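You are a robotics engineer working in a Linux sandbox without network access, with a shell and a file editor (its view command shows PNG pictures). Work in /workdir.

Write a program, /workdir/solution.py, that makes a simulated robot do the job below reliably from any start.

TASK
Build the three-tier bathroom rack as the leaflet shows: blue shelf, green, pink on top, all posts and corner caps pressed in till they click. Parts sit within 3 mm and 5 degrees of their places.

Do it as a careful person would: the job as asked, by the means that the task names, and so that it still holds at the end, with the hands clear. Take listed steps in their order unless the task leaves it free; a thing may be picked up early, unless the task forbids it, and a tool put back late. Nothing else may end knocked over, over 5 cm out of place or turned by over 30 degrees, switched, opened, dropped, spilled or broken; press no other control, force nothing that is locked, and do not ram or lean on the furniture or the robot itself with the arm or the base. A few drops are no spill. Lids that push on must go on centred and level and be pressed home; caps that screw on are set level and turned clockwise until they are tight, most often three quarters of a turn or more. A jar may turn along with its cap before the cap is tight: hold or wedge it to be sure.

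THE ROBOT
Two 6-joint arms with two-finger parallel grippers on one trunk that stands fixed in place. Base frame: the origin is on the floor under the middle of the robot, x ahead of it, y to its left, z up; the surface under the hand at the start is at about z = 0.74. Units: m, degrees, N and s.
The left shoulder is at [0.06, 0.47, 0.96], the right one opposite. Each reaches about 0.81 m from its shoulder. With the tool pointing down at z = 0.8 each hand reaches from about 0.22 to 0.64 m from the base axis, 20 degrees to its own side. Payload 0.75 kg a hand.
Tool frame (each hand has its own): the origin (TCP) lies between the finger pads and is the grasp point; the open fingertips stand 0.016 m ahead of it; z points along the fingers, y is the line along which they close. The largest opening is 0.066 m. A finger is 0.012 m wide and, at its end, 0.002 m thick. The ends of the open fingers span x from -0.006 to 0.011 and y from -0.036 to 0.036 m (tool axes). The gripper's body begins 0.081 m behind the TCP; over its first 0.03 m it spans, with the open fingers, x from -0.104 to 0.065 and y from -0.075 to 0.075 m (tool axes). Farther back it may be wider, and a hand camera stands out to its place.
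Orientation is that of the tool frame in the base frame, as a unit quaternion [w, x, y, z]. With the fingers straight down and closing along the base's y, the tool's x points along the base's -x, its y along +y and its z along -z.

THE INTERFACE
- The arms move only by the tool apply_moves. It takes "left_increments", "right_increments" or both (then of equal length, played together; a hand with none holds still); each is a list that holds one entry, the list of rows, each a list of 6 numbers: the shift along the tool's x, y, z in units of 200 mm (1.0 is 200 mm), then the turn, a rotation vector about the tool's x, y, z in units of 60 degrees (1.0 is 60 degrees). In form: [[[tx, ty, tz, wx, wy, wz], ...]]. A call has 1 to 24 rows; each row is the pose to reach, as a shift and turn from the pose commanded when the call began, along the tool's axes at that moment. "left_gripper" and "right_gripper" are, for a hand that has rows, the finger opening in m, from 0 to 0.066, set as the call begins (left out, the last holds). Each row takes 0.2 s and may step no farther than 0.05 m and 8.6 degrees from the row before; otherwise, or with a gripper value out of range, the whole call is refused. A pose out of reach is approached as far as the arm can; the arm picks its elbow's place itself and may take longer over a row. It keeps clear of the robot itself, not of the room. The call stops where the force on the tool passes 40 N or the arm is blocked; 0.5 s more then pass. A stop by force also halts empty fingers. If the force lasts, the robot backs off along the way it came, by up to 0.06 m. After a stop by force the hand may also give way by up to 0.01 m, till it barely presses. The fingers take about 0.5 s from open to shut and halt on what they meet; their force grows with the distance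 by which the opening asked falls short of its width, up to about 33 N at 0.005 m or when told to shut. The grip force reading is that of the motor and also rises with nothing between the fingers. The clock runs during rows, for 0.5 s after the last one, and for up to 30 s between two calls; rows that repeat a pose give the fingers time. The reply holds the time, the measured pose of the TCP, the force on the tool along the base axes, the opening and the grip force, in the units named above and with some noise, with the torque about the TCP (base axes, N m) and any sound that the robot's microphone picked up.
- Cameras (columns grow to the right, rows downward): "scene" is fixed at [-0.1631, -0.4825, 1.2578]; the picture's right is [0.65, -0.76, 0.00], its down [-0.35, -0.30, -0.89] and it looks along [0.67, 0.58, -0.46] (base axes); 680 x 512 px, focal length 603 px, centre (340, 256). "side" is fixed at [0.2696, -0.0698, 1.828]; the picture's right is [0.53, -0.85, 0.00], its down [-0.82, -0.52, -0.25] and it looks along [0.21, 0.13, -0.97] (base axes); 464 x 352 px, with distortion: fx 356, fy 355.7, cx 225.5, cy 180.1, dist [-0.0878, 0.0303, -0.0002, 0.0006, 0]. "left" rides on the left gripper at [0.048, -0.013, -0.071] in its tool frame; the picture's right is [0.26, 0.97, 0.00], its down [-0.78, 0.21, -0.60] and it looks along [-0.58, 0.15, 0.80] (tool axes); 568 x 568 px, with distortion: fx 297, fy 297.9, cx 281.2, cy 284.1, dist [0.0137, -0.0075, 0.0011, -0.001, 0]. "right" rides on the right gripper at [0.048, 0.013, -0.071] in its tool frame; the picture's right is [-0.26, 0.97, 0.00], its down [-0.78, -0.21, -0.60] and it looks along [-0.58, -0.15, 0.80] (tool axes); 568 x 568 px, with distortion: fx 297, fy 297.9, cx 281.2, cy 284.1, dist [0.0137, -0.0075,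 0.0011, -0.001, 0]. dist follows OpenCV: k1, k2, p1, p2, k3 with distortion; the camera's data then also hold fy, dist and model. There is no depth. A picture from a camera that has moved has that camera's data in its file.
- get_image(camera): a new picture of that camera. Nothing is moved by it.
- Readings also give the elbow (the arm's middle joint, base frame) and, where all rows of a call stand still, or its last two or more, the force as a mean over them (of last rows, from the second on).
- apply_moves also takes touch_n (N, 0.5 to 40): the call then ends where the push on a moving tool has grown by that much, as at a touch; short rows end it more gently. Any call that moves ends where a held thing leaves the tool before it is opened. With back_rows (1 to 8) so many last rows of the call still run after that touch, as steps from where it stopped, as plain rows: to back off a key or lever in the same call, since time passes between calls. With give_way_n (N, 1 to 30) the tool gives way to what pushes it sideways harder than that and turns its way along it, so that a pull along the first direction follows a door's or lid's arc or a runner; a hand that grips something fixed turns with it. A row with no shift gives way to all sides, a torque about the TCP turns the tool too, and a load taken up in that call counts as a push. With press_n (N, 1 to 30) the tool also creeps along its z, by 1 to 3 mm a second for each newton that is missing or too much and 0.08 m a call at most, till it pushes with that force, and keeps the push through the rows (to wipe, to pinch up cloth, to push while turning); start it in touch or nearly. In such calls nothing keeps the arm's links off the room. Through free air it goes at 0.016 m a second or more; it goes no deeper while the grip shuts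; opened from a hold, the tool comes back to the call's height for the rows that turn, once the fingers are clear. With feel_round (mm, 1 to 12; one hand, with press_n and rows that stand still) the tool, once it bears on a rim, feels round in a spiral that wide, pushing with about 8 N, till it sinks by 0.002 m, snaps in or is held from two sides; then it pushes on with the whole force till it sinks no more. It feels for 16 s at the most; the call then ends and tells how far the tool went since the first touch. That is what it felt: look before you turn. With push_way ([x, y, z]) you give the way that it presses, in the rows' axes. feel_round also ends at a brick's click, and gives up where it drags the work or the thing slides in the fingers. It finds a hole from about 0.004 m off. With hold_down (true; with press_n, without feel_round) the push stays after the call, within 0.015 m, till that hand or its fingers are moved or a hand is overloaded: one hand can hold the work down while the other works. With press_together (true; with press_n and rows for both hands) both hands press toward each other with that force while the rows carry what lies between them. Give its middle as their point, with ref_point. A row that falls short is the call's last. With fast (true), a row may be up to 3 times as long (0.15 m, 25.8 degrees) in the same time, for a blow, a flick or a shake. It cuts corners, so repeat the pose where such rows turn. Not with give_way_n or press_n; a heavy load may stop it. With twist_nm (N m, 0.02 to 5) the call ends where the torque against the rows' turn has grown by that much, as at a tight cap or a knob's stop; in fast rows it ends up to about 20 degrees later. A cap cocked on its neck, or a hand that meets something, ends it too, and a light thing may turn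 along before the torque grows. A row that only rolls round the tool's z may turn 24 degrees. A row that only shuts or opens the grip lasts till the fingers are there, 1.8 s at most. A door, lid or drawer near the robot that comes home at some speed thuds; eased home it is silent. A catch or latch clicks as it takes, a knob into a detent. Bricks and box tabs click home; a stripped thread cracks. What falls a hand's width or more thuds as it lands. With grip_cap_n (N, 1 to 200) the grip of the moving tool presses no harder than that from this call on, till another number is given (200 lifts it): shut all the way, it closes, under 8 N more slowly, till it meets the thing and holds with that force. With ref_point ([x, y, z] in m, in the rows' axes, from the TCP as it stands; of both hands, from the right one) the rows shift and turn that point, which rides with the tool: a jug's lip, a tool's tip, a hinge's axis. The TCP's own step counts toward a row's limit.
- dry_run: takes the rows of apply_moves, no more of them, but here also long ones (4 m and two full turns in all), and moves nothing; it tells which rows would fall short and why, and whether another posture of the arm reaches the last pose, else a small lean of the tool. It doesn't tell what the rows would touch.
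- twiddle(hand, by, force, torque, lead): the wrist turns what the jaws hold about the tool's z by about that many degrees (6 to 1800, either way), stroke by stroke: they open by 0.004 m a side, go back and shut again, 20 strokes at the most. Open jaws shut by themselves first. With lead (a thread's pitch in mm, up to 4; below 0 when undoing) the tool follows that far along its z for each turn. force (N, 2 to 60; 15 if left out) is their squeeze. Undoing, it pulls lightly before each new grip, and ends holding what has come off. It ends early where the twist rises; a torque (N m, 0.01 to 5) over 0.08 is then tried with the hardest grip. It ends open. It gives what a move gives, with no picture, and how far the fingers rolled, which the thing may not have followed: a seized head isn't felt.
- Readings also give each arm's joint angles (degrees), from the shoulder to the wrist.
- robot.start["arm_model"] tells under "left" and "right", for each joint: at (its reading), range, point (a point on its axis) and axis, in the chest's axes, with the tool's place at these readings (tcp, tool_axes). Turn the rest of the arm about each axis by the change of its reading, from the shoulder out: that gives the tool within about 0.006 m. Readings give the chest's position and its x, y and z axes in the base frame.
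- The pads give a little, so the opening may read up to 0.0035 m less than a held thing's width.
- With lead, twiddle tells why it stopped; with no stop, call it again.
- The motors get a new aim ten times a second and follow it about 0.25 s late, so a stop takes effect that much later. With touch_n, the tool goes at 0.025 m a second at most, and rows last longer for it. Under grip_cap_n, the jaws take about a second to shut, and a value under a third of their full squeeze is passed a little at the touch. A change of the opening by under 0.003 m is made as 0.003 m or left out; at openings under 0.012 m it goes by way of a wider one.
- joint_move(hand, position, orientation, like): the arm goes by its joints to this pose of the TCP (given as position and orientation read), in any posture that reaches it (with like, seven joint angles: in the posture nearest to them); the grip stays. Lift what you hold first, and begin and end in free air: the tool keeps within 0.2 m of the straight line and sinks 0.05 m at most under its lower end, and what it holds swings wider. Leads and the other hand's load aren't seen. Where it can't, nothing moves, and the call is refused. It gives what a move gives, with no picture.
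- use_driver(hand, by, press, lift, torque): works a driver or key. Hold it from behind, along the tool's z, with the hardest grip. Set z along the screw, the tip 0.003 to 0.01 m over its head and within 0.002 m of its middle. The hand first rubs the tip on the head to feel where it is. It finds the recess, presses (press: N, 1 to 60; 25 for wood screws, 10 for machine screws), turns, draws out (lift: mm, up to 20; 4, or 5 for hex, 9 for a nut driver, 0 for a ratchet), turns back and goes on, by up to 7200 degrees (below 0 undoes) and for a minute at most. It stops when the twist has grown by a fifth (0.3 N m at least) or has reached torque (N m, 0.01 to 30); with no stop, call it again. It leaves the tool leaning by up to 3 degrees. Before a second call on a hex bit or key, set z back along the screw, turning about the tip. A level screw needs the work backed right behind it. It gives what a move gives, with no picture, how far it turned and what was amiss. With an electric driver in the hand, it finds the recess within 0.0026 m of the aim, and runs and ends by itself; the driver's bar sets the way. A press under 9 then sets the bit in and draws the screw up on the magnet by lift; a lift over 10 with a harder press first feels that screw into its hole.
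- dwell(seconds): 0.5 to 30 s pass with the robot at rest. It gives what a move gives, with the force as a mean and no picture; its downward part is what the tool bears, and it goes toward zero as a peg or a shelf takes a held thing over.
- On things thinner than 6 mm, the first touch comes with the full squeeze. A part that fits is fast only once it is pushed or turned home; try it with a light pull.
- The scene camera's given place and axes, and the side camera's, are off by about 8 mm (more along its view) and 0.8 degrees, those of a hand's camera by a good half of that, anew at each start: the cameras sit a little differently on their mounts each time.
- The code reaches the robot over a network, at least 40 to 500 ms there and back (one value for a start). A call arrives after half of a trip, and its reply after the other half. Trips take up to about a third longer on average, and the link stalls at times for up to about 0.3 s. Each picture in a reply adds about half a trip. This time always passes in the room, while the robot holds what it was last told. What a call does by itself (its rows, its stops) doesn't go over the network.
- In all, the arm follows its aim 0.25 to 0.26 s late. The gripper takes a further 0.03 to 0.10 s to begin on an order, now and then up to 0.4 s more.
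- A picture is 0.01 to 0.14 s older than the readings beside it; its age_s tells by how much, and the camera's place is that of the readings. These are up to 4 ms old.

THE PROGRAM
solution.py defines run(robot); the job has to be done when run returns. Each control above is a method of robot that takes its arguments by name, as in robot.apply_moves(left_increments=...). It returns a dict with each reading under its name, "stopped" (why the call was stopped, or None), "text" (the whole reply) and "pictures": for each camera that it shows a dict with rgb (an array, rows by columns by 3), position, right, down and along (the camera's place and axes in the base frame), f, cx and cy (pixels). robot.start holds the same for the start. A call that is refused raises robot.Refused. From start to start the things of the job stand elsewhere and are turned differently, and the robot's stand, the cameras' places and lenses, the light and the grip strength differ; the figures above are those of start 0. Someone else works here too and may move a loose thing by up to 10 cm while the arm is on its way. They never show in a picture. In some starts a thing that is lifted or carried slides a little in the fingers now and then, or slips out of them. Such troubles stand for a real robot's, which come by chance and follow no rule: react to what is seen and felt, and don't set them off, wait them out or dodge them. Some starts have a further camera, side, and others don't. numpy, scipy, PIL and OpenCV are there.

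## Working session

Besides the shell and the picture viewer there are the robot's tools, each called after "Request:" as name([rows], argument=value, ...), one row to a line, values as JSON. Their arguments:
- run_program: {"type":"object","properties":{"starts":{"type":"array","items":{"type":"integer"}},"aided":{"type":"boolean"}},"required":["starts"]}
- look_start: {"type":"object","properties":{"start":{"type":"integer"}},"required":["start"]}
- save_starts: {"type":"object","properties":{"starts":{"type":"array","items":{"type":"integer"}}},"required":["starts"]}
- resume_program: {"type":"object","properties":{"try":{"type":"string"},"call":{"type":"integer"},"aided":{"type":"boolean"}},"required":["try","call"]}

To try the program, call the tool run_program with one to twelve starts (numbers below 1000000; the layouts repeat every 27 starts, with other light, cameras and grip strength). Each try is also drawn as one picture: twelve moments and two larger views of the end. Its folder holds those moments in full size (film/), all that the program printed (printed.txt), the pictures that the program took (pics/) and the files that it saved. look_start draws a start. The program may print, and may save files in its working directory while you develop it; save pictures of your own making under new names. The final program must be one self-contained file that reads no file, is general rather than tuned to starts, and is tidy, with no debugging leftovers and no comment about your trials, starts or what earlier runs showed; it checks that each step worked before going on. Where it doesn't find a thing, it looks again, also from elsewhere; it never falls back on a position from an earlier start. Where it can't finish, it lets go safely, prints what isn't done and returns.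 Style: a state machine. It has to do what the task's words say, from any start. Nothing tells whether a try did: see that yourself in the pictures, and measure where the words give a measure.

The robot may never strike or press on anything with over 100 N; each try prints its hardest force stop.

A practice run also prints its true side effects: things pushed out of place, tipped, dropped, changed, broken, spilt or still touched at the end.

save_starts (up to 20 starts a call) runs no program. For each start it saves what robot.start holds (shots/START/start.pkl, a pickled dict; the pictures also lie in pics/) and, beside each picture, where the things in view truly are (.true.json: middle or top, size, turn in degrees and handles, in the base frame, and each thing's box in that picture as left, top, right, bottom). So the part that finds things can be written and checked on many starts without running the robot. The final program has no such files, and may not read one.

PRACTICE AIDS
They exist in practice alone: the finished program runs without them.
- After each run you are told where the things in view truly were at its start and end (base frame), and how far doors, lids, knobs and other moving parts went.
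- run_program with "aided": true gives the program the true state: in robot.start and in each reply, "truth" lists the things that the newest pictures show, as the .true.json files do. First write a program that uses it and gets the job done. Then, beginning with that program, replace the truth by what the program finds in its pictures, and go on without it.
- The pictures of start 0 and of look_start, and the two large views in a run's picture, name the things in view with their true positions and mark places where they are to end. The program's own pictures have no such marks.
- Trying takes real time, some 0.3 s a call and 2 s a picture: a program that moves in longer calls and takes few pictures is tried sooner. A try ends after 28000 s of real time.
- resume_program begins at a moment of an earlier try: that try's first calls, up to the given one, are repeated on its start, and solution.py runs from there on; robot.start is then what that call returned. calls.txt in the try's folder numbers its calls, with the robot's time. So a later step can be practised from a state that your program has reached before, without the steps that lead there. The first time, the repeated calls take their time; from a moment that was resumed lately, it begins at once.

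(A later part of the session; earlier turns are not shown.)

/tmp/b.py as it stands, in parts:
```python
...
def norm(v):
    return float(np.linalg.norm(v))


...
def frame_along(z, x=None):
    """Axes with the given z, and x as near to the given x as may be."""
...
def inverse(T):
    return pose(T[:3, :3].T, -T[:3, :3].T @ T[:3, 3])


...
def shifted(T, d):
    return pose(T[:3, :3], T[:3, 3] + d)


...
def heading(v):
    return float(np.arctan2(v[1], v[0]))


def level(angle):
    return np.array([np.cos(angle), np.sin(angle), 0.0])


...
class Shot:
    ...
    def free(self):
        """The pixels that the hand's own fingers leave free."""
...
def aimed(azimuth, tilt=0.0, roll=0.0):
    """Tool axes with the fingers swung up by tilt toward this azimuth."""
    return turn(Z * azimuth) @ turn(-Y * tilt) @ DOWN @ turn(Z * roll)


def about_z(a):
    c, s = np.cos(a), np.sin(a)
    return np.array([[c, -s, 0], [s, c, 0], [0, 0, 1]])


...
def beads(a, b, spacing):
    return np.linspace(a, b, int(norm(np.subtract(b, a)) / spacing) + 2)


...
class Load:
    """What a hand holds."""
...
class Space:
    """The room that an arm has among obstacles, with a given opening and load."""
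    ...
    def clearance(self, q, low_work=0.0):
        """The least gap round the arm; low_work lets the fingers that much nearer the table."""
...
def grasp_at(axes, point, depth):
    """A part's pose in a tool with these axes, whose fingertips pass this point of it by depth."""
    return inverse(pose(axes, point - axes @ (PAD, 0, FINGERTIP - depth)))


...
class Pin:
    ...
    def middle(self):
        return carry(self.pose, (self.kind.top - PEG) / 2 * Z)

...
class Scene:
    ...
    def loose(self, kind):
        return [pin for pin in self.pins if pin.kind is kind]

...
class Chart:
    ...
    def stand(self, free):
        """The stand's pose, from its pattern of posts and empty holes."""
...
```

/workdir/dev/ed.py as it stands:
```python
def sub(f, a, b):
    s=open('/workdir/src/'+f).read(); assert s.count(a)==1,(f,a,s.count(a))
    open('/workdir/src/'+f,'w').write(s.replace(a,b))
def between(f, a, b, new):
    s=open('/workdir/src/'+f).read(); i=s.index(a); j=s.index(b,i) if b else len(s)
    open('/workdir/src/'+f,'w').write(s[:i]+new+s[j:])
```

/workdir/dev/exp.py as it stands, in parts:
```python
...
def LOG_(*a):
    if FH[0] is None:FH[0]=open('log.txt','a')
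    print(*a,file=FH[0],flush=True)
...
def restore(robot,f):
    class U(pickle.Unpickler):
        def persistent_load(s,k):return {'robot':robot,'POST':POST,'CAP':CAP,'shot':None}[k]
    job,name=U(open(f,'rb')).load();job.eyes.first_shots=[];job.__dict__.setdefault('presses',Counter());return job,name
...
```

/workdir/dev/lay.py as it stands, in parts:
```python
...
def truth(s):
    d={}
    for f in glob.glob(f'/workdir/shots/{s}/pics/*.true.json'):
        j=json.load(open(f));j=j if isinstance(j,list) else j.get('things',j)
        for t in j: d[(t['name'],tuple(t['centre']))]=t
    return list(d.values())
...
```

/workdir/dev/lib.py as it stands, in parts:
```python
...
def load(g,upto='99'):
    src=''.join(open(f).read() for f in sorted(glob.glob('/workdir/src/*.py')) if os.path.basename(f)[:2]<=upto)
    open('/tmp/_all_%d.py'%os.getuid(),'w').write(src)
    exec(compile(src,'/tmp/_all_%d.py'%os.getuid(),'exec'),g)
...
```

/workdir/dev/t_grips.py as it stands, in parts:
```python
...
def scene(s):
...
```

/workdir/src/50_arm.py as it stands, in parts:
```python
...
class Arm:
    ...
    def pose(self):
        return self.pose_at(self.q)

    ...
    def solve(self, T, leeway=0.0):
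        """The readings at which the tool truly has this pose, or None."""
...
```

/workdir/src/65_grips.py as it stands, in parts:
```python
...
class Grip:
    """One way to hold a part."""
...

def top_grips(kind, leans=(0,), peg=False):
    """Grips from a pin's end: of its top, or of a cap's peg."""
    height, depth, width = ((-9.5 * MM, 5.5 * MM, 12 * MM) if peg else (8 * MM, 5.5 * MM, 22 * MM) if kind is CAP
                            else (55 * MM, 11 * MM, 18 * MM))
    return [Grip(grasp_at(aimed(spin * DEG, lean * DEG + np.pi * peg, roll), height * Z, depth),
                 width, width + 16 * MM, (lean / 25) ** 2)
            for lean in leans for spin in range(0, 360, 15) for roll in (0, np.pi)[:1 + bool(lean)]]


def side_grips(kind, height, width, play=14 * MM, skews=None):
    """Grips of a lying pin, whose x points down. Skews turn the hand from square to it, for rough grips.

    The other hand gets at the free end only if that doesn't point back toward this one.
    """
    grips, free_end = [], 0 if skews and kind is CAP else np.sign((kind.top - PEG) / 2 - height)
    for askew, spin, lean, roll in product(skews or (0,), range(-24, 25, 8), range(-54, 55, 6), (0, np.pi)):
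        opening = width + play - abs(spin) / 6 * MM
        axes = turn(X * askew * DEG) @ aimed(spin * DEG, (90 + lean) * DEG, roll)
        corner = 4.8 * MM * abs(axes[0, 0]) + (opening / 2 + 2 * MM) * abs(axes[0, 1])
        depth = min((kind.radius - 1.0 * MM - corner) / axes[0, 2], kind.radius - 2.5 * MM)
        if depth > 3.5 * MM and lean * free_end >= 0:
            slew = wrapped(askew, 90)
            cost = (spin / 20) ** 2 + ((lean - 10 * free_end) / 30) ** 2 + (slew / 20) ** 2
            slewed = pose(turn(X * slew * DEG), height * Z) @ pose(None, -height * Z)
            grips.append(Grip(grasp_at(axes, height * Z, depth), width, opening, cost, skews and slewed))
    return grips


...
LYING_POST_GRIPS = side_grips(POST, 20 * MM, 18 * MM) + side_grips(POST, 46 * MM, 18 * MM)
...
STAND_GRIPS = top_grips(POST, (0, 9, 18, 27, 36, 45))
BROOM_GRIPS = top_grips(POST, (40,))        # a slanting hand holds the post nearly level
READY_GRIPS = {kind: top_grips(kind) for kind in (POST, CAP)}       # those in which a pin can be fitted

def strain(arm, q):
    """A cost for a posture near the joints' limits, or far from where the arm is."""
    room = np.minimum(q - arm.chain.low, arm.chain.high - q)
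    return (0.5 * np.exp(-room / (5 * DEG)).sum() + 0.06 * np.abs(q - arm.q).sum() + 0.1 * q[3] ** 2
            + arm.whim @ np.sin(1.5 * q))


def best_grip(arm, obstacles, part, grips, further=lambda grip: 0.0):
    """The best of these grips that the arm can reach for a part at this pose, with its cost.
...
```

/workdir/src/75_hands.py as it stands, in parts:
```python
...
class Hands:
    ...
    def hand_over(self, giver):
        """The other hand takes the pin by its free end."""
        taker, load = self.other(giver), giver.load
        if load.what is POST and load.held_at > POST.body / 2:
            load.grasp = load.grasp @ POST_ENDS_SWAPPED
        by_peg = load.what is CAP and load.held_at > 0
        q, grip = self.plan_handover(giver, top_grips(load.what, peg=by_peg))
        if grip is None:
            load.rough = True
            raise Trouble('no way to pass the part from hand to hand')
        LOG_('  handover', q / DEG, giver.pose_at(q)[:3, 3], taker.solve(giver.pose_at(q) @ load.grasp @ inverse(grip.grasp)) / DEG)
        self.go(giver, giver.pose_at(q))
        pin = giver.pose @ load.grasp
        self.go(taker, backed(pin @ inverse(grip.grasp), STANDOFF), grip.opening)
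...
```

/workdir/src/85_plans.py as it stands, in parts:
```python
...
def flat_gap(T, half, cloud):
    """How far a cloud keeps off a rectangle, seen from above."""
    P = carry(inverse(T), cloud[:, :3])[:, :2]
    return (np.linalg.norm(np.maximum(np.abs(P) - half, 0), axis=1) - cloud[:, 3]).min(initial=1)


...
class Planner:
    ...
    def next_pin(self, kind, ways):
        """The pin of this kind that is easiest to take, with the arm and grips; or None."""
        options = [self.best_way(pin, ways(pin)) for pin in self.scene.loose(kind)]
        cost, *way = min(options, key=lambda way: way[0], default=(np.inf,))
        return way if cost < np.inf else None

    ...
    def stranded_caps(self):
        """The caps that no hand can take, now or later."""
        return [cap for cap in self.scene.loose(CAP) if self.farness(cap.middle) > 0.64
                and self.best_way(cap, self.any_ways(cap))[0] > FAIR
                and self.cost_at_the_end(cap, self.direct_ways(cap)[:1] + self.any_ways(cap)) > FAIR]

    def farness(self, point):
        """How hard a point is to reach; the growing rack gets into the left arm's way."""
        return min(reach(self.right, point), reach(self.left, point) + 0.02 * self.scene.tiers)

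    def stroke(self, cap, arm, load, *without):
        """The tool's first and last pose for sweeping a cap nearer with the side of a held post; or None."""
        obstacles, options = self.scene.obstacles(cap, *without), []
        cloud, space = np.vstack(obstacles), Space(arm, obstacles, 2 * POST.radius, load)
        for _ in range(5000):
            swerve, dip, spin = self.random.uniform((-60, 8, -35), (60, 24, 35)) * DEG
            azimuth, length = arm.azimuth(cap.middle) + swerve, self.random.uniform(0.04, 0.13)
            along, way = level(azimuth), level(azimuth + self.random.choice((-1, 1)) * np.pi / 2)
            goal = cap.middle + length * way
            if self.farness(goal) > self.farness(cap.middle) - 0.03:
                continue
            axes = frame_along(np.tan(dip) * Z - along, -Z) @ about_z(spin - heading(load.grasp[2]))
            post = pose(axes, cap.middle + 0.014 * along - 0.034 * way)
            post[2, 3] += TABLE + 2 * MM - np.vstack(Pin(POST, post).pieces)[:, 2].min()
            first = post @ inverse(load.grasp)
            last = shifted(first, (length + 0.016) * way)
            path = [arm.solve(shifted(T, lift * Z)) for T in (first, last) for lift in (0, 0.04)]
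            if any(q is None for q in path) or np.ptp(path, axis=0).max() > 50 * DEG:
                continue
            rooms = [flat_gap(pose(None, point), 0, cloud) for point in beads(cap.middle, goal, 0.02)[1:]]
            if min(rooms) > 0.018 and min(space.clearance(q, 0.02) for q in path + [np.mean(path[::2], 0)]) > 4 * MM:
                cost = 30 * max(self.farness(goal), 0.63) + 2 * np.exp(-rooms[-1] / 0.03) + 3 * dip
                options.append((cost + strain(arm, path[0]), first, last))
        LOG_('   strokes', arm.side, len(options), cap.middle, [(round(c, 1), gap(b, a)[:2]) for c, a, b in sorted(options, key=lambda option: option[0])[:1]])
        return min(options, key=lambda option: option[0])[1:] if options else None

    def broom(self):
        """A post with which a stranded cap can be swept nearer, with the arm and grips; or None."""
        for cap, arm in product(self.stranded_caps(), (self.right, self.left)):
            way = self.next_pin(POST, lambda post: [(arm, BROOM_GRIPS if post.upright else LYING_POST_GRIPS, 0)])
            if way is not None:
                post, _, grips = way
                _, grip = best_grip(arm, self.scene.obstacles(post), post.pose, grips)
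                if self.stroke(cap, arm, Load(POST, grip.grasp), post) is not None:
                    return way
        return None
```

Request:
run_program(starts=[268,269,254,255,256], aided=true)

```text
start 268: the program ran to its end; ended at 1440 s after 680 calls; force stops 0; side effects: none; picture: runs/041_start268/film.png
truly, at the start (base frame, m): blue shelf middle [0.54, 0.182, 0.761], turned 83.0 degrees; green shelf middle [0.337, 0.352, 0.757], turned -89.0 degrees; pink shelf middle [0.54, 0.478, 0.757], turned -76.0 degrees; rack post middle [0.483, -0.136, 0.795], turned 63.0 degrees; rack post middle [0.459, -0.182, 0.795], turned 63.0 degrees; rack post middle [0.435, -0.229, 0.795], turned 63.0 degrees; rack post middle [0.411, -0.275, 0.795], turned 63.0 degrees; rack post middle [0.432, -0.109, 0.795], turned 63.0 degrees; rack post middle [0.408, -0.156, 0.795], turned 63.0 degrees; rack post middle [0.384, -0.202, 0.795], turned 63.0 degrees; rack post middle [0.36, -0.248, 0.795], turned 63.0 degrees; corner cap middle [0.342, 0.088, 0.751], turned -99.0 degrees; corner cap middle [0.292, 0.067, 0.751], turned 172.0 degrees; corner cap middle [0.582, -0.034, 0.751], turned 124.0 degrees; corner cap middle [0.533, -0.361, 0.751], turned 173.0 degrees; post stand middle [0.396, -0.179, 0.751], turned -117.0 degrees
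truly, at the end (base frame, m): blue shelf middle [0.41, 0.272, 0.761], turned 158.0 degrees; green shelf middle [0.41, 0.272, 0.865], turned 158.0 degrees; pink shelf middle [0.41, 0.272, 0.965], turned 158.0 degrees; rack post middle [0.344, 0.361, 0.815], turned 70.0 degrees; rack post middle [0.301, 0.251, 0.915], turned 50.0 degrees; rack post middle [0.519, 0.292, 0.915], turned 12.0 degrees; rack post middle [0.476, 0.182, 0.815], turned -25.0 degrees; rack post middle [0.519, 0.292, 0.815], turned 15.0 degrees; rack post middle [0.475, 0.182, 0.915], turned -10.0 degrees; rack post middle [0.344, 0.361, 0.915], turned -9.0 degrees; rack post middle [0.301, 0.251, 0.815], turned 154.0 degrees; corner cap middle [0.344, 0.361, 0.984], turned -21.0 degrees; corner cap middle [0.519, 0.293, 0.984], turned -145.0 degrees; corner cap middle [0.476, 0.183, 0.984], turned 141.0 degrees; corner cap middle [0.301, 0.252, 0.984], turned 54.0 degrees; short divider middle [0.485, -0.645, 0.783], turned -90.0 degrees
[680 1440s] The rack is built.
[680 1440s] end: setbacks 0 detours 1 cpu 81 MB 398

start 269: the program ran to its end; ended at 1488 s after 664 calls; force stops 0; side effects: none; picture: runs/041_start269/film.png
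truly, at the start (base frame, m): blue shelf middle [0.421, 0.116, 0.761], turned -7.0 degrees; green shelf middle [0.347, 0.351, 0.757], turned -91.0 degrees; pink shelf middle [0.65, 0.398, 0.757], turned 147.0 degrees; rack post middle [0.606, -0.132, 0.795], turned 86.0 degrees; rack post middle [0.602, -0.183, 0.795], turned 86.0 degrees; rack post middle [0.598, -0.235, 0.795], turned 86.0 degrees; rack post middle [0.594, -0.287, 0.795], turned 86.0 degrees; rack post middle [0.548, -0.127, 0.795], turned 86.0 degrees; rack post middle [0.544, -0.179, 0.795], turned 86.0 degrees; rack post middle [0.54, -0.231, 0.795], turned 86.0 degrees; rack post middle [0.536, -0.283, 0.795], turned 86.0 degrees; corner cap middle [0.317, -0.01, 0.751], turned 4.0 degrees; corner cap middle [0.594, -0.072, 0.751], turned 2.0 degrees; corner cap middle [0.562, -0.356, 0.751], turned -117.0 degrees; corner cap middle [0.331, -0.229, 0.751], turned 142.0 degrees; post stand middle [0.542, -0.205, 0.751], turned -94.0 degrees
truly, at the end (base frame, m): blue shelf middle [0.432, 0.544, 0.761], turned 179.0 degrees; green shelf middle [0.431, 0.544, 0.865], turned 179.0 degrees; pink shelf middle [0.431, 0.544, 0.965], turned 179.0 degrees; rack post middle [0.524, 0.483, 0.915], turned -28.0 degrees; rack post middle [0.338, 0.604, 0.915], turned -85.0 degrees; rack post middle [0.526, 0.601, 0.915], turned -101.0 degrees; rack post middle [0.339, 0.604, 0.815], turned -175.0 degrees; rack post middle [0.336, 0.486, 0.915], turned 109.0 degrees; rack post middle [0.525, 0.483, 0.815], turned 35.0 degrees; rack post middle [0.337, 0.486, 0.815], turned 110.0 degrees; rack post middle [0.526, 0.601, 0.815], turned -130.0 degrees; corner cap middle [0.338, 0.604, 0.984], turned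 58.0 degrees; corner cap middle [0.526, 0.601, 0.984], turned -68.0 degrees; corner cap middle [0.524, 0.483, 0.984], turned 104.0 degrees; corner cap middle [0.336, 0.486, 0.984], turned 73.0 degrees; short divider middle [0.485, -0.645, 0.783], turned -90.0 degrees
[664 1488s] The rack is built.
[664 1488s] end: setbacks 0 detours 1 cpu 93 MB 401

start 254: the program ran to its end; ended at 1638 s after 701 calls; force stops 0; side effects: none; picture: runs/041_start254/film.png
truly, at the start (base frame, m): blue shelf middle [0.523, 0.193, 0.761], turned -152.0 degrees; green shelf middle [0.386, 0.534, 0.757], turned 178.0 degrees; pink shelf middle [0.661, 0.465, 0.757], turned -111.0 degrees; rack post middle [0.444, -0.011, 0.795], turned 77.0 degrees; rack post middle [0.432, -0.062, 0.795], turned 77.0 degrees; rack post middle [0.421, -0.112, 0.795], turned 77.0 degrees; rack post middle [0.41, -0.163, 0.795], turned 77.0 degrees; rack post middle [0.387, 0.002, 0.795], turned 77.0 degrees; rack post middle [0.376, -0.049, 0.795], turned 77.0 degrees; rack post middle [0.364, -0.1, 0.795], turned 77.0 degrees; rack post middle [0.353, -0.151, 0.795], turned 77.0 degrees; corner cap middle [0.313, 0.308, 0.751], turned -99.0 degrees; corner cap middle [0.521, -0.236, 0.751], turned -43.0 degrees; corner cap middle [0.433, -0.241, 0.751], turned -169.0 degrees; corner cap middle [0.579, 0.032, 0.751], turned 152.0 degrees; post stand middle [0.37, -0.075, 0.751], turned -103.0 degrees
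truly, at the end (base frame, m): blue shelf middle [0.443, 0.258, 0.761], turned -121.0 degrees; green shelf middle [0.443, 0.258, 0.865], turned 59.0 degrees; pink shelf middle [0.442, 0.258, 0.965], turned -121.0 degrees; rack post middle [0.542, 0.307, 0.915], turned 13.0 degrees; rack post middle [0.444, 0.147, 0.915], turned -169.0 degrees; rack post middle [0.445, 0.147, 0.815], turned -64.0 degrees; rack post middle [0.344, 0.208, 0.815], turned -169.0 degrees; rack post middle [0.343, 0.208, 0.915], turned 176.0 degrees; rack post middle [0.441, 0.369, 0.915], turned -154.0 degrees; rack post middle [0.542, 0.307, 0.815], turned 43.0 degrees; corner cap middle [0.542, 0.307, 0.984], turned -76.0 degrees; corner cap middle [0.441, 0.368, 0.984], turned -42.0 degrees; corner cap middle [0.343, 0.208, 0.984], turned 89.0 degrees; corner cap middle [0.444, 0.147, 0.984], turned 129.0 degrees; short divider middle [0.485, -0.545, 0.783], turned -90.0 degrees; grey dish middle [0.363, -0.56, 0.751], turned -90.0 degrees
[546 1241s] fetch_pin: the right hand shut to 0.0 mm on a cap
[701 1638s] The rack is built.
[701 1638s] end: setbacks 0 detours 1 cpu 106 MB 400

start 255: the program ran to its end; ended at 2069 s after 956 calls; force stops 0; side effects: none; picture: runs/041_start255/film.png
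truly, at the start (base frame, m): blue shelf middle [0.42, 0.302, 0.761], turned 74.0 degrees; green shelf middle [0.361, 0.581, 0.757], turned -84.0 degrees; pink shelf middle [0.596, 0.657, 0.757], turned 20.0 degrees; rack post middle [0.506, 0.067, 0.795], turned 87.0 degrees; rack post middle [0.503, 0.015, 0.795], turned 87.0 degrees; rack post middle [0.5, -0.037, 0.795], turned 87.0 degrees; rack post middle [0.497, -0.089, 0.795], turned 87.0 degrees; rack post middle [0.448, 0.07, 0.795], turned 87.0 degrees; rack post middle [0.445, 0.018, 0.795], turned 87.0 degrees; rack post middle [0.442, -0.034, 0.795], turned 87.0 degrees; rack post middle [0.439, -0.086, 0.795], turned 87.0 degrees; corner cap middle [0.577, 0.361, 0.751], turned -126.0 degrees; corner cap middle [0.567, 0.269, 0.751], turned 127.0 degrees; corner cap middle [0.62, -0.069, 0.751], turned 5.0 degrees; corner cap middle [0.307, -0.051, 0.751], turned 104.0 degrees; grey dish middle [0.363, -0.46, 0.751], turned -90.0 degrees
truly, at the end (base frame, m): blue shelf middle [0.42, 0.303, 0.761], turned 74.0 degrees; green shelf middle [0.421, 0.303, 0.865], turned -106.0 degrees; pink shelf middle [0.421, 0.303, 0.965], turned 74.0 degrees; rack post middle [0.504, 0.376, 0.915], turned -66.0 degrees; rack post middle [0.451, 0.196, 0.915], turned -42.0 degrees; rack post middle [0.39, 0.409, 0.915], turned 33.0 degrees; rack post middle [0.451, 0.196, 0.815], turned -133.0 degrees; rack post middle [0.39, 0.409, 0.815], turned -125.0 degrees; rack post middle [0.338, 0.229, 0.915], turned -72.0 degrees; rack post middle [0.503, 0.376, 0.815], turned 79.0 degrees; rack post middle [0.338, 0.229, 0.815], turned 122.0 degrees; corner cap middle [0.451, 0.196, 0.984], turned -30.0 degrees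; corner cap middle [0.338, 0.229, 0.984], turned -93.0 degrees; corner cap middle [0.69, 0.002, 0.751], turned 176.0 degrees; corner cap middle [0.391, 0.409, 0.984], turned -126.0 degrees; grey dish middle [0.363, -0.46, 0.751], turned -90.0 degrees
[130 318s] decide: a cap is not where it was
[674 1431s] fetch_pin: no cap is within reach
[714 1518s] fetch_pin: no cap is within reach
[757 1623s] fetch_pin: no cap is within reach
[796 1708s] fetch_pin: no cap is within reach
[834 1792s] fetch_pin: no cap is within reach
[874 1880s] fetch_pin: no cap is within reach
[917 1980s] fetch_pin: no cap is within reach
[954 2058s] fetch_pin: no cap is within reach
[956 2069s] Not finished: 3 of 3 shelves are in place, and 11 of 12 posts and caps are pressed in.
[956 2069s] end: setbacks 8 detours 2 cpu 176 MB 399

start 256: the program ran to its end; ended at 1241 s after 655 calls; force stops 0; side effects: none; picture: runs/041_start256/film.png
truly, at the start (base frame, m): blue shelf middle [0.481, 0.295, 0.761], turned -168.0 degrees; green shelf middle [0.359, 0.532, 0.757], turned -91.0 degrees; pink shelf middle [0.621, 0.52, 0.757], turned -8.0 degrees; rack post middle [0.457, -0.016, 0.795], turned 122.0 degrees; rack post middle [0.485, -0.06, 0.795], turned 122.0 degrees; rack post middle [0.512, -0.104, 0.795], turned 122.0 degrees; rack post middle [0.54, -0.148, 0.795], turned 122.0 degrees; rack post middle [0.408, -0.047, 0.795], turned 122.0 degrees; rack post middle [0.436, -0.091, 0.795], turned 122.0 degrees; rack post middle [0.463, -0.135, 0.795], turned 122.0 degrees; rack post middle [0.491, -0.179, 0.795], turned 122.0 degrees; corner cap middle [0.453, 0.161, 0.751], turned 24.0 degrees; corner cap middle [0.31, 0.091, 0.751], turned -160.0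 degrees; corner cap middle [0.548, 0.071, 0.751], turned 89.0 degrees; corner cap middle [0.293, -0.008, 0.751], turned 60.0 degrees; post stand middle [0.449, -0.113, 0.751], turned -58.0 degrees
truly, at the end (base frame, m): blue shelf middle [0.407, 0.318, 0.761], turned 179.0 degrees; green shelf middle [0.407, 0.318, 0.865], turned 179.0 degrees; pink shelf middle [0.406, 0.318, 0.965], turned -1.0 degrees; rack post middle [0.5, 0.258, 0.915], turned -33.0 degrees; rack post middle [0.312, 0.261, 0.915], turned -166.0 degrees; rack post middle [0.314, 0.378, 0.915], turned -46.0 degrees; rack post middle [0.314, 0.378, 0.815], turned -47.0 degrees; rack post middle [0.312, 0.26, 0.815], turned 116.0 degrees; rack post middle [0.5, 0.258, 0.815], turned -94.0 degrees; rack post middle [0.502, 0.376, 0.915], turned 58.0 degrees; rack post middle [0.502, 0.376, 0.815], turned -78.0 degrees; corner cap middle [0.5, 0.258, 0.984], turned -61.0 degrees; corner cap middle [0.313, 0.379, 0.984], turned -77.0 degrees; corner cap middle [0.312, 0.261, 0.984], turned 83.0 degrees; corner cap middle [0.501, 0.376, 0.984], turned -106.0 degrees; short divider middle [0.485, -0.545, 0.783], turned -90.0 degrees
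[655 1241s] The rack is built.
[655 1241s] end: setbacks 0 detours 1 cpu 76 MB 400
```

```bash
cd /workdir/runs; grep -E '^== |^!!|\] pick|shut on|rest|strokes|lying|place' 041_start255/log.txt | cut -c1-190 | head -52; echo; grep -B9 -A3 'shut to 0.0' 041_start254/log.txt | cut -c1-190
```

```text
== calibrate #0 t 0 tiers 1 seated 0 clicked 0 loose 0
== survey #72 t 184 tiers 1 seated 0 clicked 0 loose 0
    lying cap [ 0.31 -0.05  0.75] 0.86 0.88 3
    lying cap [0.57 0.27 0.75] 0.81 0.92 3
    lying cap [0.58 0.36 0.75] 0.78 0.93 3
    lying cap [ 0.62 -0.07  0.75] 0.68 0.85 3
== choose_site #108 t 264 tiers 1 seated 0 clicked 0 loose 12
== decide #108 t 264 tiers 1 seated 0 clicked 0 loose 12
  [1 #110] pick l cap share 0.95 hits 111 moved(tool) [ 0.45 -0.05 -1.33] [ 0.46  0.   -0.11] in tool [ 2.88 -3.89 55.65]
  shut on cap 30.8 of 32.0 [-0.72 -0.77  1.71]
   rest [(np.float64(1.0), array([0.53, 0.47])), (np.float64(1.0), array([0.54, 0.47]))]
    lying cap [0.54 0.47 0.75] 0.91 0.94 3
== decide #128 t 312 tiers 1 seated 0 clicked 0 loose 12
  [2 #130] pick r cap share 0.00 hits 0 moved(tool) [0. 0. 0.] [0. 0. 0.] in tool [-5.31 -2.18 64.06]
!! decide: a cap is not where it was
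== recover #130 t 318 tiers 1 seated 0 clicked 0 loose 12
== survey #130 t 318 tiers 1 seated 0 clicked 0 loose 12
    lying cap [ 0.31 -0.05  0.75] 0.81 0.92 3
    lying cap [0.58 0.36 0.75] 0.81 0.9 3
    lying cap [0.54 0.47 0.75] 0.8 0.89 3
    lying cap [0.69 0.   0.75] 0.7 0.86 3
== choose_site #171 t 408 tiers 1 seated 0 clicked 0 loose 12
== decide #171 t 408 tiers 1 seated 0 clicked 0 loose 12
== fetch_pin #171 t 408 tiers 1 seated 0 clicked 0 loose 12
   strokes right 0 [0.69 0.   0.75] []
   strokes left 0 [0.69 0.   0.75] []
  [3 #173] pick l post share 0.96 hits 116 moved(tool) [-0.66 -0.8  -0.19] [-0.01 -0.9   0.01] in tool [ -3.19  -2.35 106.28]
  shut on post 16.3 of 18.0 [ 0.34 -1.28  2.25]
== decide #182 t 436 tiers 1 seated 0 clicked 0 loose 11
== sweep #182 t 436 tiers 1 seated 0 clicked 0 loose 11
   strokes left 0 [0.69 0.   0.75] []
== pass_pin #182 t 436 tiers 1 seated 0 clicked 0 loose 11
== seat_pin #182 t 436 tiers 1 seated 0 clicked 0 loose 11
== decide #196 t 462 tiers 1 seated 1 clicked 1 loose 11
== fetch_pin #196 t 462 tiers 1 seated 1 clicked 1 loose 11
   strokes right 0 [0.69 0.   0.75] []
   strokes left 0 [0.69 0.   0.75] []
  [7 #198] pick r post share 0.90 hits 107 moved(tool) [ 0.5   0.62 -1.78] [ 0.15 -0.46  0.  ] in tool [  4.03   3.1  109.23]
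  [8 #200] pick r post share 0.92 hits 105 moved(tool) [-0.5  -0.05  0.41] [ 0.23 -0.16 -0.  ] in tool [  2.29  -0.61 115.21]
  shut on post 16.3 of 18.0 [-0.48 -0.35  0.39]
== decide #207 t 481 tiers 1 seated 1 clicked 1 loose 10
== sweep #207 t 481 tiers 1 seated 1 clicked 1 loose 10
   strokes right 0 [0.69 0.   0.75] []
== pass_pin #207 t 481 tiers 1 seated 1 clicked 1 loose 10
  shut on post 16.3 of 18.0 [-0.14 -0.22 -0.99]
== pass_pin #220 t 512 tiers 1 seated 1 clicked 1 loose 10
== seat_pin #220 t 512 tiers 1 seated 1 clicked 1 loose 10
== decide #237 t 544 tiers 1 seated 2 clicked 2 loose 10
== fetch_pin #237 t 544 tiers 1 seated 2 clicked 2 loose 10
   strokes right 0 [0.69 0.   0.75] []
   strokes left 0 [0.69 0.   0.75] []
  [13 #240] pick r post share 0.93 hits 107 moved(tool) [-0.08 -0.29 -1.04] [ 0.29 -0.43  0.01] in tool [  4.21   1.53 111.27]

  feel_in 0.008 [ 0.18 -0.06  9.01] [ 7.9 -8.4  2.3]
  feel_in 0 [-0.08  0.08  2.11] [ 1.8 -1.5  9. ]
   # 533 l t 1212.3 rows 3 p [339.8 201.5 999.4] F [1.2, -1.0, 16.7] w 0.0202 33.3  ['heard: snap']
    press 6.0 F [ 1.2 -1.  16.7] tip [ 0.07 -0.26 -1.19] 1
    eased F [ 0.6 -1.6  5.4] tip [ 0.04 -0.38 -1.02] 1
== decide #536 t 1218 tiers 3 seated 10 clicked 10 loose 2
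== fetch_pin #536 t 1218 tiers 3 seated 10 clicked 10 loose 2
  [62 #539] pick r cap share 0.96 hits 68 moved(tool) [-0.01  0.43 -0.3 ] [ 0.01 -0.28  0.03] in tool [-11.68   6.42  59.51]
  shut on cap 0.0 of 12.0 [-0.15 -2.35 -1.1 ]
!! fetch_pin: the right hand shut to 0.0 mm on a cap
== recover #546 t 1241 tiers 3 seated 10 clicked 10 loose 2
== survey #546 t 1241 tiers 3 seated 10 clicked 10 loose 2
  shots 587 18
```

```bash
cd /workdir/dev; cat > t_broom.py <<'E'
from exp import *
lib.LOG_=lambda *a:None
job,_=restore(None,'../runs/041_start255/ck_171.pkl');sc=job.scene;arm=job.right
print('leaflet',sc.leaflet[[0,len(sc.leaflet)//2,-1],:2].round(3).tolist(),'stand',sc.stand[:2,3])
az=37*DEG;along=level(az)
for name,h,depth in(('body',55,11),('peg',78,8)):
  for lean in(0,10,20,30,40):
    out=[]
    for dip in(8,14,20,26,32,38):
        best=0
        for roll in(0,np.pi):
            grasp=grasp_at(aimed(0,lean*DEG,roll),h*MM*Z,depth*MM);load=Load(POST,grasp);space=Space(arm,[],0.018,load)
            for spin in(0,np.pi):
              axes=frame_along(np.tan(dip*DEG)*Z-along,-Z)@about_z(spin-heading(grasp[2]))
              for r in np.arange(0.9,0.7,-0.004):
                post=pose(axes,arm.chain.shoulder+r*along);post=shifted(post,PEG*post[:3,2]);post[2,3]+=TABLE+2*MM-np.vstack(Pin(POST,post).pieces)[:,2].min()
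                q=arm.solve(post@inverse(grasp))
                if q is not None:
                    if space.clearance(q,0.02)>4*MM:best=max(best,r)
                    break
        out.append(round(best,3))
    print(name,lean,out)
R=[]
for f in glob.glob('../shots/*/pics/*scene.true.json')[:0]:pass
E
python t_broom.py; ls ../shots | tr '\n' ' '; ls ../shots/100 ../shots/100/pics; sed -n 1,25p lay.py
```

```text
leaflet [[0.688, 0.056], [0.678, 0.266], [0.708, 0.476]] stand [ 0.45 -0.01]
body 0 [0, 0, 0, 0, 0, np.float64(0.792)]
body 10 [0, 0, 0, 0, np.float64(0.792), np.float64(0.776)]
body 20 [0, 0, np.float64(0.796), np.float64(0.784), np.float64(0.772), np.float64(0.752)]
body 30 [0, np.float64(0.788), np.float64(0.776), np.float64(0.764), np.float64(0.744), np.float64(0.724)]
body 40 [np.float64(0.78), np.float64(0.768), np.float64(0.752), np.float64(0.736), np.float64(0.712), 0]
peg 0 [0, 0, 0, 0, 0, np.float64(0.82)]
peg 10 [0, 0, 0, 0, np.float64(0.816), np.float64(0.8)]
peg 20 [0, 0, np.float64(0.824), np.float64(0.812), np.float64(0.796), np.float64(0.776)]
peg 30 [0, np.float64(0.816), np.float64(0.804), np.float64(0.788), np.float64(0.768), np.float64(0.744)]
peg 40 [np.float64(0.808), np.float64(0.796), np.float64(0.78), np.float64(0.76), np.float64(0.736), np.float64(0.708)]
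0 1 10 100 101 102 103 104 105 106 107 108 109 11 110 111 112 113 114 115 116 117 118 119 12 120 121 122 123 124 125 126 127 128 129 13 130 131 132 133 134 135 136 137 138 14 15 16 17 18 19 2 20 21 22 23 24 25 26 3 30 4 5 6 7 8 9 ../shots/100:
pics
start.pkl

../shots/100/pics:
000_left.json
000_left.png
000_left.true.json
000_right.json
000_right.png
000_right.true.json
000_scene.json
000_scene.png
000_scene.true.json
000_side.json
000_side.png
000_side.true.json
import json,glob,numpy as np,cv2
def truth(s):
    d={}
    for f in glob.glob(f'/workdir/shots/{s}/pics/*.true.json'):
        j=json.load(open(f));j=j if isinstance(j,list) else j.get('things',j)
        for t in j: d[(t['name'],tuple(t['centre']))]=t
    return list(d.values())
S=330
def px(p): return (int((0.85-p[1])*S),int((0.85-p[0])*S))
def rect(c,sx,sy,yaw):
    a=np.radians(yaw);u=np.array([np.cos(a),np.sin(a)]);v=np.array([-u[1],u[0]])
    return np.array([px(np.array(c[:2])+i*u*sx/2+j*v*sy/2) for i,j in((1,1),(1,-1),(-1,-1),(-1,1))])
def plot(s):
    im=np.full((int(.65*S),int(1.3*S),3),235,np.uint8)
    for sh in(.47,-.47):
        for r in(.52,.59):cv2.circle(im,px((.06,sh)),int(r*S),(170,170,170),1)
    cv2.line(im,px((.26,1)),px((.26,-1)),(0,0,0),1)
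    for t in sorted(truth(s),key=lambda t:t['name']):
        n=t['name'];c=t['centre']
        col={'blue shelf':(200,100,0),'green shelf':(0,160,0),'pink shelf':(160,90,220),'post stand':(90,170,210)}.get(n)
        if col:cv2.fillPoly(im,[rect(c,*t['size'][:2],t['yaw'])],col)
        elif n=='rack post':cv2.circle(im,px(c),3,(0,0,0),-1)
        elif n=='corner cap':cv2.circle(im,px(c),4,(0,0,255),-1)
    cv2.putText(im,str(s),(3,15),0,.5,(0,0,0));return im
if __name__=='__main__':
```

```bash
cd /workdir/dev; cat > t_tmp.py <<'E'
import numpy as np
from lay import truth
caps={}
for s in list(range(27))+list(range(100,139)):
    for t in truth(s):
        if t['name']=='corner cap':caps[(s%27,round(t['centre'][0]*50),round(t['centre'][1]*50))]=t['centre'][:2]
P=np.array(list(caps.values()));S=np.array([[.06,.47],[.06,-.47]])
r=lambda P:np.linalg.norm(P[...,None,:]-S,axis=-1).min(-1)
print(len(P),np.sort(r(P))[::-1][:30].round(3))
a=np.arange(72)*np.pi/36
for d in(0.06,0.1):
    M=r(P[:,None]+d*np.c_[np.cos(a),np.sin(a)])
    print(d,[(t,round((M>t).mean(),3)) for t in(0.70,0.72,0.74,0.76,0.78,0.81)])
    near=r(P)<0.66;print('   of the near ones',[(t,round((M[near]>t).mean(),3)) for t in(0.70,0.72,0.74)])
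E
python t_tmp.py; grep -h -E '^!!' ../runs/0[2-4]*/log.txt | grep -E 'not where|shut to 0' | sort | uniq -c; grep -n 'heard\|someone\|moved' ../runs/041_start25[45]/printed.txt | head; grep -E 'lying cap' ../runs/041_start254/log.txt | head -12; awk '$2>=537 && $2<=547' ../runs/041_start254/moves.txt | cut -c1-140
```

```text
112 [0.731 0.727 0.72  0.714 0.708 0.705 0.692 0.69  0.69  0.689 0.681 0.68
 0.678 0.676 0.675 0.669 0.666 0.666 0.664 0.644 0.637 0.635 0.634 0.63
 0.624 0.619 0.619 0.618 0.606 0.591]
0.06 [(0.7, np.float64(0.07)), (0.72, np.float64(0.046)), (0.74, np.float64(0.02)), (0.76, np.float64(0.009)), (0.78, np.float64(0.002)), (0.81, np.float64(0.0))]
   of the near ones [(0.7, np.float64(0.001)), (0.72, np.float64(0.0)), (0.74, np.float64(0.0))]
0.1 [(0.7, np.float64(0.084)), (0.72, np.float64(0.062)), (0.74, np.float64(0.041)), (0.76, np.float64(0.027)), (0.78, np.float64(0.011)), (0.81, np.float64(0.002))]
   of the near ones [(0.7, np.float64(0.023)), (0.72, np.float64(0.011)), (0.74, np.float64(0.001))]
     18 !! add_shelf: the rack is not where it was
      1 !! decide: a cap is not where it was
      4 !! fetch_pin: a cap is not where it was
      2 !! fetch_pin: a post is not where it was
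      1 !! fetch_pin: the right hand shut to 0.0 mm on a cap
      4 !! move_shelf: the blue shelf is not where it was
    lying cap [ 0.43 -0.24  0.75] 0.86 0.97 3
    lying cap [0.31 0.31 0.75] 0.82 0.95 3
    lying cap [ 0.52 -0.24  0.75] 0.81 0.93 3
    lying cap [0.58 0.03 0.75] 0.67 0.95 3
    lying cap [0.3  0.13 0.75] 0.87 0.88 3
    lying cap [0.41 0.13 0.75] 0.85 0.93 3
    lying cap [0.31 0.31 0.75] 0.79 0.86 3
    lying cap [0.86 0.78 0.75] 0.47 0.15 3
    lying cap [ 0.29 -0.52  0.75] 0.45 0.22 1
   # 537 r t 1223.4 rows 17 p [373.7 -36.5 872.6] F [-6.6, -7.3, 1.5] w 0.0265 0.1 {'right_gripper': 0.026000000000000002} 
   # 538 r t 1227.8 rows 17 p [293.3  96.  802.3] F [-3.7, -11.3, 1.6] w 0.0265 0.0  
   # 540 r t 1230.4 rows 5 p [296.6 116.9 763.5] F [-4.2, -12.0, 3.8] w 0.0265 0.1  
   # 541 r t 1231.7 rows 2 p [296.7 117.3 763.1] F [-4.3, -11.7, 4.3] w 0.0265 0.1  
   # 542 r t 1233.1 rows 2 p [295.9 117.7 762.8] F [-4.8, -11.7, 3.4] w 0.0265 0.0  
   # 543 r t 1234.5 rows 2 p [297.3 121.7 761.4] F [-2.5, -3.6, 3.7] w 0.0265 0.1  
   # 544 r t 1236.3 rows 3 p [297.4 121.8 761.1] F [-2.8, -7.1, 2.8] w 0.0 25.4 {'right_gripper': 0.0} 
   # 545 r t 1238.5 rows 3 p [297.6 121.8 761.1] F [2.3, 7.3, -0.7] w 0.026 0.0 {'right_gripper': 0.026000000000000002} 
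   # 546 r t 1241.0 rows 8 p [289.7  99.7 809.5] F [4.4, 12.9, -5.3] w 0.026 0.1  
   # 547 l t 1244.2 rows 11 p [ 459.9  254.8 1131.4] F [-15.2, 8.2, -11.2] w 0.066 0.1 {'left_gripper': 0.066} 
```

```bash
cd /workdir/dev; python - <<'E'
from ed import *
between('65_grips.py','def top_grips','def side_grips','''def top_grips(kind, leans=(0,), peg=False, rolls=(0, np.pi)):
    """Grips from a pin's end: of its body, or only of a peg."""
    holds = {POST: ((55, 11, 18), (75.5, 4.5, 12)), CAP: ((8, 5.5, 22), (-9.5, 5.5, 12))}
    height, depth, width = np.array(holds[kind][peg]) * MM
    return [Grip(grasp_at(aimed(spin * DEG, lean * DEG + np.pi * (height < 0), roll), height * Z, depth),
                 width, width + 16 * MM, (lean / 25) ** 2)
            for lean in leans for spin in range(0, 360, 15) for roll in rolls[:1 + bool(lean)]]


''')
sub('65_grips.py',"BROOM_GRIPS = top_grips(POST, (40,))        # a slanting hand holds the post nearly level\n",
"""BROOM_GRIPS = [top_grips(POST, (lean,), peg, (roll,))       # the later ones reach farther
               for (lean, peg), roll in product(((40, False), (30, True), (20, True)), (0, np.pi))]
""")
sub('75_hands.py',"by_peg = load.what is CAP and load.held_at > 0","by_peg = load.what is CAP and bool(load.held_at > 0)")
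between('85_plans.py','    def stroke(',None,'''    def stroke(self, cap, arm, load, *without):
        """The tool's first and last pose for sweeping a cap nearer with the side of a held post; or None."""
        obstacles, options = self.scene.obstacles(cap, *without), []
        cloud, space = np.vstack(obstacles), Space(arm, obstacles, 2 * POST.radius, load)
        for _ in range(8000):
            swerve, dip, spin = self.random.uniform((-60, 8, -35), (60, 24, 35)) * DEG
            length, overlap = self.random.uniform((0.04, 0.012), (0.13, 0.032))
            azimuth = arm.azimuth(cap.middle) + swerve
            along, way = level(azimuth), level(azimuth + self.random.choice((-1, 1)) * np.pi / 2)
            goal = cap.middle + length * way
            if self.farness(goal) > self.farness(cap.middle) - 0.03:
                continue
            axes = frame_along(np.tan(dip) * Z - along, -Z) @ about_z(spin - heading(load.grasp[2]))
            post = pose(axes, cap.middle + (overlap - PEG) * along - 0.034 * way)
            post[2, 3] += TABLE + 2 * MM - np.vstack(Pin(POST, post).pieces)[:, 2].min()
            first = post @ inverse(load.grasp)
            last = shifted(first, (length + 0.016) * way)
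            path = [arm.solve(shifted(T, lift * Z)) for T in (first, last) for lift in (0, 0.04)]
            if any(q is None for q in path) or np.ptp(path, axis=0).max() > 50 * DEG:
                continue
            rooms = [flat_gap(pose(None, point), 0, cloud) for point in beads(cap.middle, goal, 0.02)[1:]]
            if min(rooms) > 0.018 and min(space.clearance(q, 0.02) for q in path + [np.mean(path[::2], 0)]) > 4 * MM:
                cost = 30 * max(self.farness(goal), 0.63) + 2 * np.exp(-rooms[-1] / 0.03) + 3 * dip - 100 * overlap
                options.append((cost + strain(arm, path[0]), first, last))
        LOG_('   strokes', arm.side, len(options), cap.middle, [(round(c, 1), gap(b, a)[:2]) for c, a, b in sorted(options, key=lambda option: option[0])[:1]])
        return min(options, key=lambda option: option[0])[1:] if options else None

    def broom(self):
        """A post with which a stranded cap can be swept nearer, with the arm and grips; or None."""
        for cap, holds, arm in product(self.stranded_caps(), BROOM_GRIPS, (self.right, self.left)):
            way = self.next_pin(POST, lambda post: [(arm, holds if post.upright else LYING_POST_GRIPS, 0)])
            if way is not None:
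                post, _, grips = way
                _, grip = best_grip(arm, self.scene.obstacles(post), post.pose, grips)
                if self.stroke(cap, arm, Load(POST, grip.grasp), post) is not None:
                    return way
        return None


''')
E
cat > t_broom2.py <<'E'
from exp import *
lib.LOG_=lambda *a:print(*a)
job,_=restore(None,'../runs/041_start255/ck_171.pkl');sc=job.scene;P=job.planner;P.site=sc.shelves['blue']
cap=P.stranded_caps()[0]
for k,holds in enumerate(BROOM_GRIPS):
    for arm in(job.right,job.left):
        t=time.time();way=P.next_pin(POST,lambda post:[(arm,holds,0)])
        if way is None:print(k,arm.side,'no pick');continue
        c,grip=best_grip(arm,sc.obstacles(way[0]),way[0].pose,holds)
        print(k,round(c,1),end='');P.stroke(cap,arm,Load(POST,grip.grasp),way[0])
print(time.time()-t)
E
python t_broom2.py
```

```text
0 3.0   strokes right 0 [0.69 0.   0.75] []
0 3.0   strokes left 0 [0.69 0.   0.75] []
1 3.2   strokes right 0 [0.69 0.   0.75] []
1 3.0   strokes left 0 [0.69 0.   0.75] []
2 1.7   strokes right 0 [0.69 0.   0.75] []
2 1.7   strokes left 0 [0.69 0.   0.75] []
3 1.7   strokes right 2 [0.69 0.   0.75] [(np.float64(23.1), array([-0.05,  0.06]))]
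3 1.7   strokes left 0 [0.69 0.   0.75] []
4 0.8   strokes right 0 [0.69 0.   0.75] []
4 0.8   strokes left 0 [0.69 0.   0.75] []
5 0.8   strokes right 0 [0.69 0.   0.75] []
5 0.9   strokes left 0 [0.69 0.   0.75] []
3.392306089401245
```

```bash
cd /workdir/dev; python - <<'E'
from ed import *
sub('65_grips.py',"""BROOM_GRIPS = [top_grips(POST, (lean,), peg, (roll,))       # the later ones reach farther
               for (lean, peg), roll in product(((40, False), (30, True), (20, True)), (0, np.pi))]
""","""BROOM_GRIPS = [top_grips(POST, (lean,), peg, (np.pi,))      # the later ones reach farther
               for lean, peg in ((40, False), (30, True), (20, True))]
""")
sub('85_plans.py',"""        for _ in range(8000):
            swerve, dip, spin = self.random.uniform((-60, 8, -35), (60, 24, 35)) * DEG
            length, overlap = self.random.uniform((0.04, 0.012), (0.13, 0.032))
""","""        for _ in range(10000):
            swerve, spin = self.random.uniform(-1, 1, 2) * self.random.uniform(0, (70, 40)) * DEG
            dip, length, overlap = self.random.uniform((8 * DEG, 0.04, 0.012), (26 * DEG, 0.13, 0.032))
""")
E
cat >> t_broom2.py <<'E'
import sys
for d in((0,0),(-0.015,-0.015),(0.01,0),(0.02,-0.02),(0.0,-0.03),(0.03,-0.1),(0.08,-0.15)):
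    base=cap.pose;cap.pose=shifted(base,np.r_[d,0]);print(d,round(P.farness(cap.middle),3));lib.LOG_=lambda *a:print('  ',*a) if a[2] else None
    P.broom();cap.pose=base
E
python t_broom2.py; grep -l 'strokes.* [1-9]' ../runs/0[2-4]*/log.txt
```

```text
0 3.2   strokes right 0 [0.69 0.   0.75] []
0 3.0   strokes left 0 [0.69 0.   0.75] []
1 1.7   strokes right 1 [0.69 0.   0.75] [(np.float64(23.7), array([-0.05,  0.05]))]
1 1.7   strokes left 0 [0.69 0.   0.75] []
2 0.8   strokes right 4 [0.69 0.   0.75] [(np.float64(23.4), array([-0.04,  0.05]))]
2 0.9   strokes left 0 [0.69 0.   0.75] []
7.237932443618774
(0, 0) 0.789
      strokes right 8 [0.69 0.   0.75] [(np.float64(23.0), array([-0.04,  0.05]))]
(-0.015, -0.015) 0.768
(0.01, 0) 0.797
      strokes right 1 [0.7  0.   0.75] [(np.float64(24.0), array([-0.05,  0.06]))]
(0.02, -0.02) 0.794
      strokes right 2 [ 0.71 -0.02  0.75] [(np.float64(23.6), array([-0.06,  0.08]))]
(0.0, -0.03) 0.772
      strokes left 1 [ 0.69 -0.03  0.75] [(np.float64(22.5), array([-0.04, -0.05]))]
(0.03, -0.1) 0.76
(0.08, -0.15) 0.782
../runs/027_start24/log.txt
../runs/027_start6/log.txt
../runs/028_start18/log.txt
../runs/028_start21/log.txt
```

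```bash
cd /workdir/dev; cat > t_broom3.py <<'E'
from exp import *
lib.LOG_=lambda *a:None
job,_=restore(None,'../runs/041_start255/ck_171.pkl');sc=job.scene;P=job.planner;P.site=sc.shelves['blue'];self=P
cap=P.stranded_caps()[0];base=cap.pose
print('stand',sc.stand[:2,3],heading(sc.stand[:3,0])/DEG,'caps',[c.middle[:2].round(2) for c in sc.loose(CAP)])
for d in((0,0),(-0.015,-0.015),(0.03,-0.1)):
  cap.pose=shifted(base,np.r_[d,0])
  for k in(1,2):
    for arm in(job.right,job.left):
        load=Load(POST,BROOM_GRIPS[k][0].grasp);obstacles=sc.obstacles(cap);cloud,space,free=np.vstack(obstacles),Space(arm,obstacles,0.018,load),Space(arm,[],0.018,load);C=Counter()
        for _ in range(4000):
            swerve, spin = self.random.uniform(-1, 1, 2) * self.random.uniform(0, (70, 40)) * DEG
            dip, length, overlap = self.random.uniform((8 * DEG, 0.04, 0.012), (26 * DEG, 0.13, 0.032))
            azimuth = arm.azimuth(cap.middle) + swerve
            along, way = level(azimuth), level(azimuth + self.random.choice((-1, 1)) * np.pi / 2)
            goal = cap.middle + length * way
            if self.farness(goal) > self.farness(cap.middle) - 0.03:C['gain']+=1;continue
            axes = frame_along(np.tan(dip) * Z - along, -Z) @ about_z(spin - heading(load.grasp[2]))
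            post = pose(axes, cap.middle + (overlap - PEG) * along - 0.034 * way)
            post[2, 3] += TABLE + 2 * MM - np.vstack(Pin(POST, post).pieces)[:, 2].min()
            first = post @ inverse(load.grasp);last = shifted(first, (length + 0.016) * way)
            path = [arm.solve(shifted(T, lift * Z)) for T in (first, last) for lift in (0, 0.04)]
            if any(q is None for q in path):C['reach '+''.join('x' if q is None else '.' for q in path)]+=1;continue
            if np.ptp(path, axis=0).max() > 50 * DEG:C['ptp']+=1;continue
            rooms = [flat_gap(pose(None, point), 0, cloud) for point in beads(cap.middle, goal, 0.02)[1:]]
            if min(rooms)<=0.018:C['room']+=1;continue
            if min(free.clearance(q,0.02) for q in path)<=4*MM:C['table']+=1;continue
            if min(space.clearance(q,0.02) for q in path)<=4*MM:C['obst']+=1;continue
            C['ok']+=1
        print(d,k,arm.side,dict(C))
E
python t_broom3.py
```

```text
stand [ 0.45 -0.01] 87.0 caps [array([ 0.31, -0.05]), array([0.58, 0.36]), array([0.54, 0.47]), array([0.69, 0.  ])]
(0, 0) 1 right {'gain': 2138, 'reach xx..': 453, 'reach ..x.': 88, 'reach x.xx': 154, 'reach xxx.': 133, 'reach x...': 99, 'reach xxxx': 564, 'reach ..xx': 177, 'obst': 101, 'room': 29, 'reach x.x.': 64}
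(0, 0) 1 left {'reach xxx.': 126, 'reach xxxx': 580, 'gain': 1957, 'obst': 227, 'reach ..x.': 142, 'reach ..xx': 264, 'reach xx..': 377, 'reach x...': 123, 'reach x.xx': 149, 'reach x.x.': 55}
(0, 0) 2 right {'gain': 2148, 'reach ..xx': 278, 'reach ..x.': 105, 'reach xxx.': 161, 'reach xx..': 428, 'reach x.xx': 116, 'reach xxxx': 483, 'reach x...': 88, 'obst': 115, 'reach x.x.': 39, 'reach .xx.': 4, 'ok': 3, 'room': 20, 'reach xx.x': 3, 'reach .xxx': 4, 'table': 3, 'ptp': 1, 'reach ...x': 1}
(0, 0) 2 left {'gain': 1950, 'reach xxxx': 537, 'reach x...': 131, 'obst': 217, 'reach ..x.': 107, 'reach ..xx': 353, 'reach xx..': 387, 'reach xxx.': 139, 'reach x.xx': 123, 'reach x.x.': 38, 'reach ...x': 2, 'reach x..x': 3, 'reach .xxx': 5, 'reach xx.x': 4, 'reach .xx.': 1, 'table': 3}
(-0.015, -0.015) 1 right {'reach xx..': 418, 'gain': 2518, 'reach ..x.': 104, 'obst': 327, 'reach ..xx': 236, 'reach xxxx': 160, 'reach x.xx': 49, 'reach xxx.': 62, 'reach x...': 107, 'reach x.x.': 19}
(-0.015, -0.015) 1 left {'reach x.xx': 169, 'reach xxxx': 486, 'gain': 2057, 'reach ..xx': 298, 'obst': 259, 'reach x...': 126, 'reach xx..': 307, 'reach ..x.': 140, 'reach x.x.': 56, 'reach xxx.': 102}
(-0.015, -0.015) 2 right {'gain': 2451, 'reach x...': 121, 'reach ..xx': 228, 'reach xxxx': 317, 'reach xxx.': 66, 'reach x.xx': 40, 'reach xx..': 458, 'obst': 189, 'reach .xxx': 7, 'reach ..x.': 66, 'reach .xx.': 3, 'reach x.x.': 20, 'reach .x.x': 1, 'table': 6, 'reach ...x': 12, 'reach xx.x': 4, 'reach .x..': 9, 'ptp': 2}
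(-0.015, -0.015) 2 left {'reach ..xx': 346, 'gain': 2068, 'reach ..x.': 119, 'reach xxxx': 485, 'reach x...': 116, 'reach xx..': 361, 'obst': 227, 'reach xxx.': 123, 'reach x.xx': 99, 'reach x.x.': 36, 'reach .xxx': 1, 'reach ...x': 4, 'table': 6, 'reach x..x': 4, 'reach .x..': 2, 'reach xx.x': 2, 'reach .xx.': 1}
(0.03, -0.1) 1 right {'gain': 3461, 'reach x...': 40, 'reach xx..': 361, 'reach ..x.': 7, 'reach x.x.': 2, 'reach ..xx': 8, 'reach xxxx': 88, 'reach xxx.': 29, 'obst': 3, 'reach x.xx': 1}
(0.03, -0.1) 1 left {'gain': 2077, 'reach xxxx': 1923}
(0.03, -0.1) 2 right {'gain': 3398, 'reach ..xx': 12, 'obst': 31, 'reach xxxx': 76, 'room': 6, 'reach x...': 79, 'ptp': 5, 'reach xx..': 352, 'reach x.x.': 1, 'reach xxx.': 33, 'reach ..x.': 5, 'table': 1, 'reach x.xx': 1}
(0.03, -0.1) 2 left {'reach xxxx': 1852, 'gain': 2148}
```

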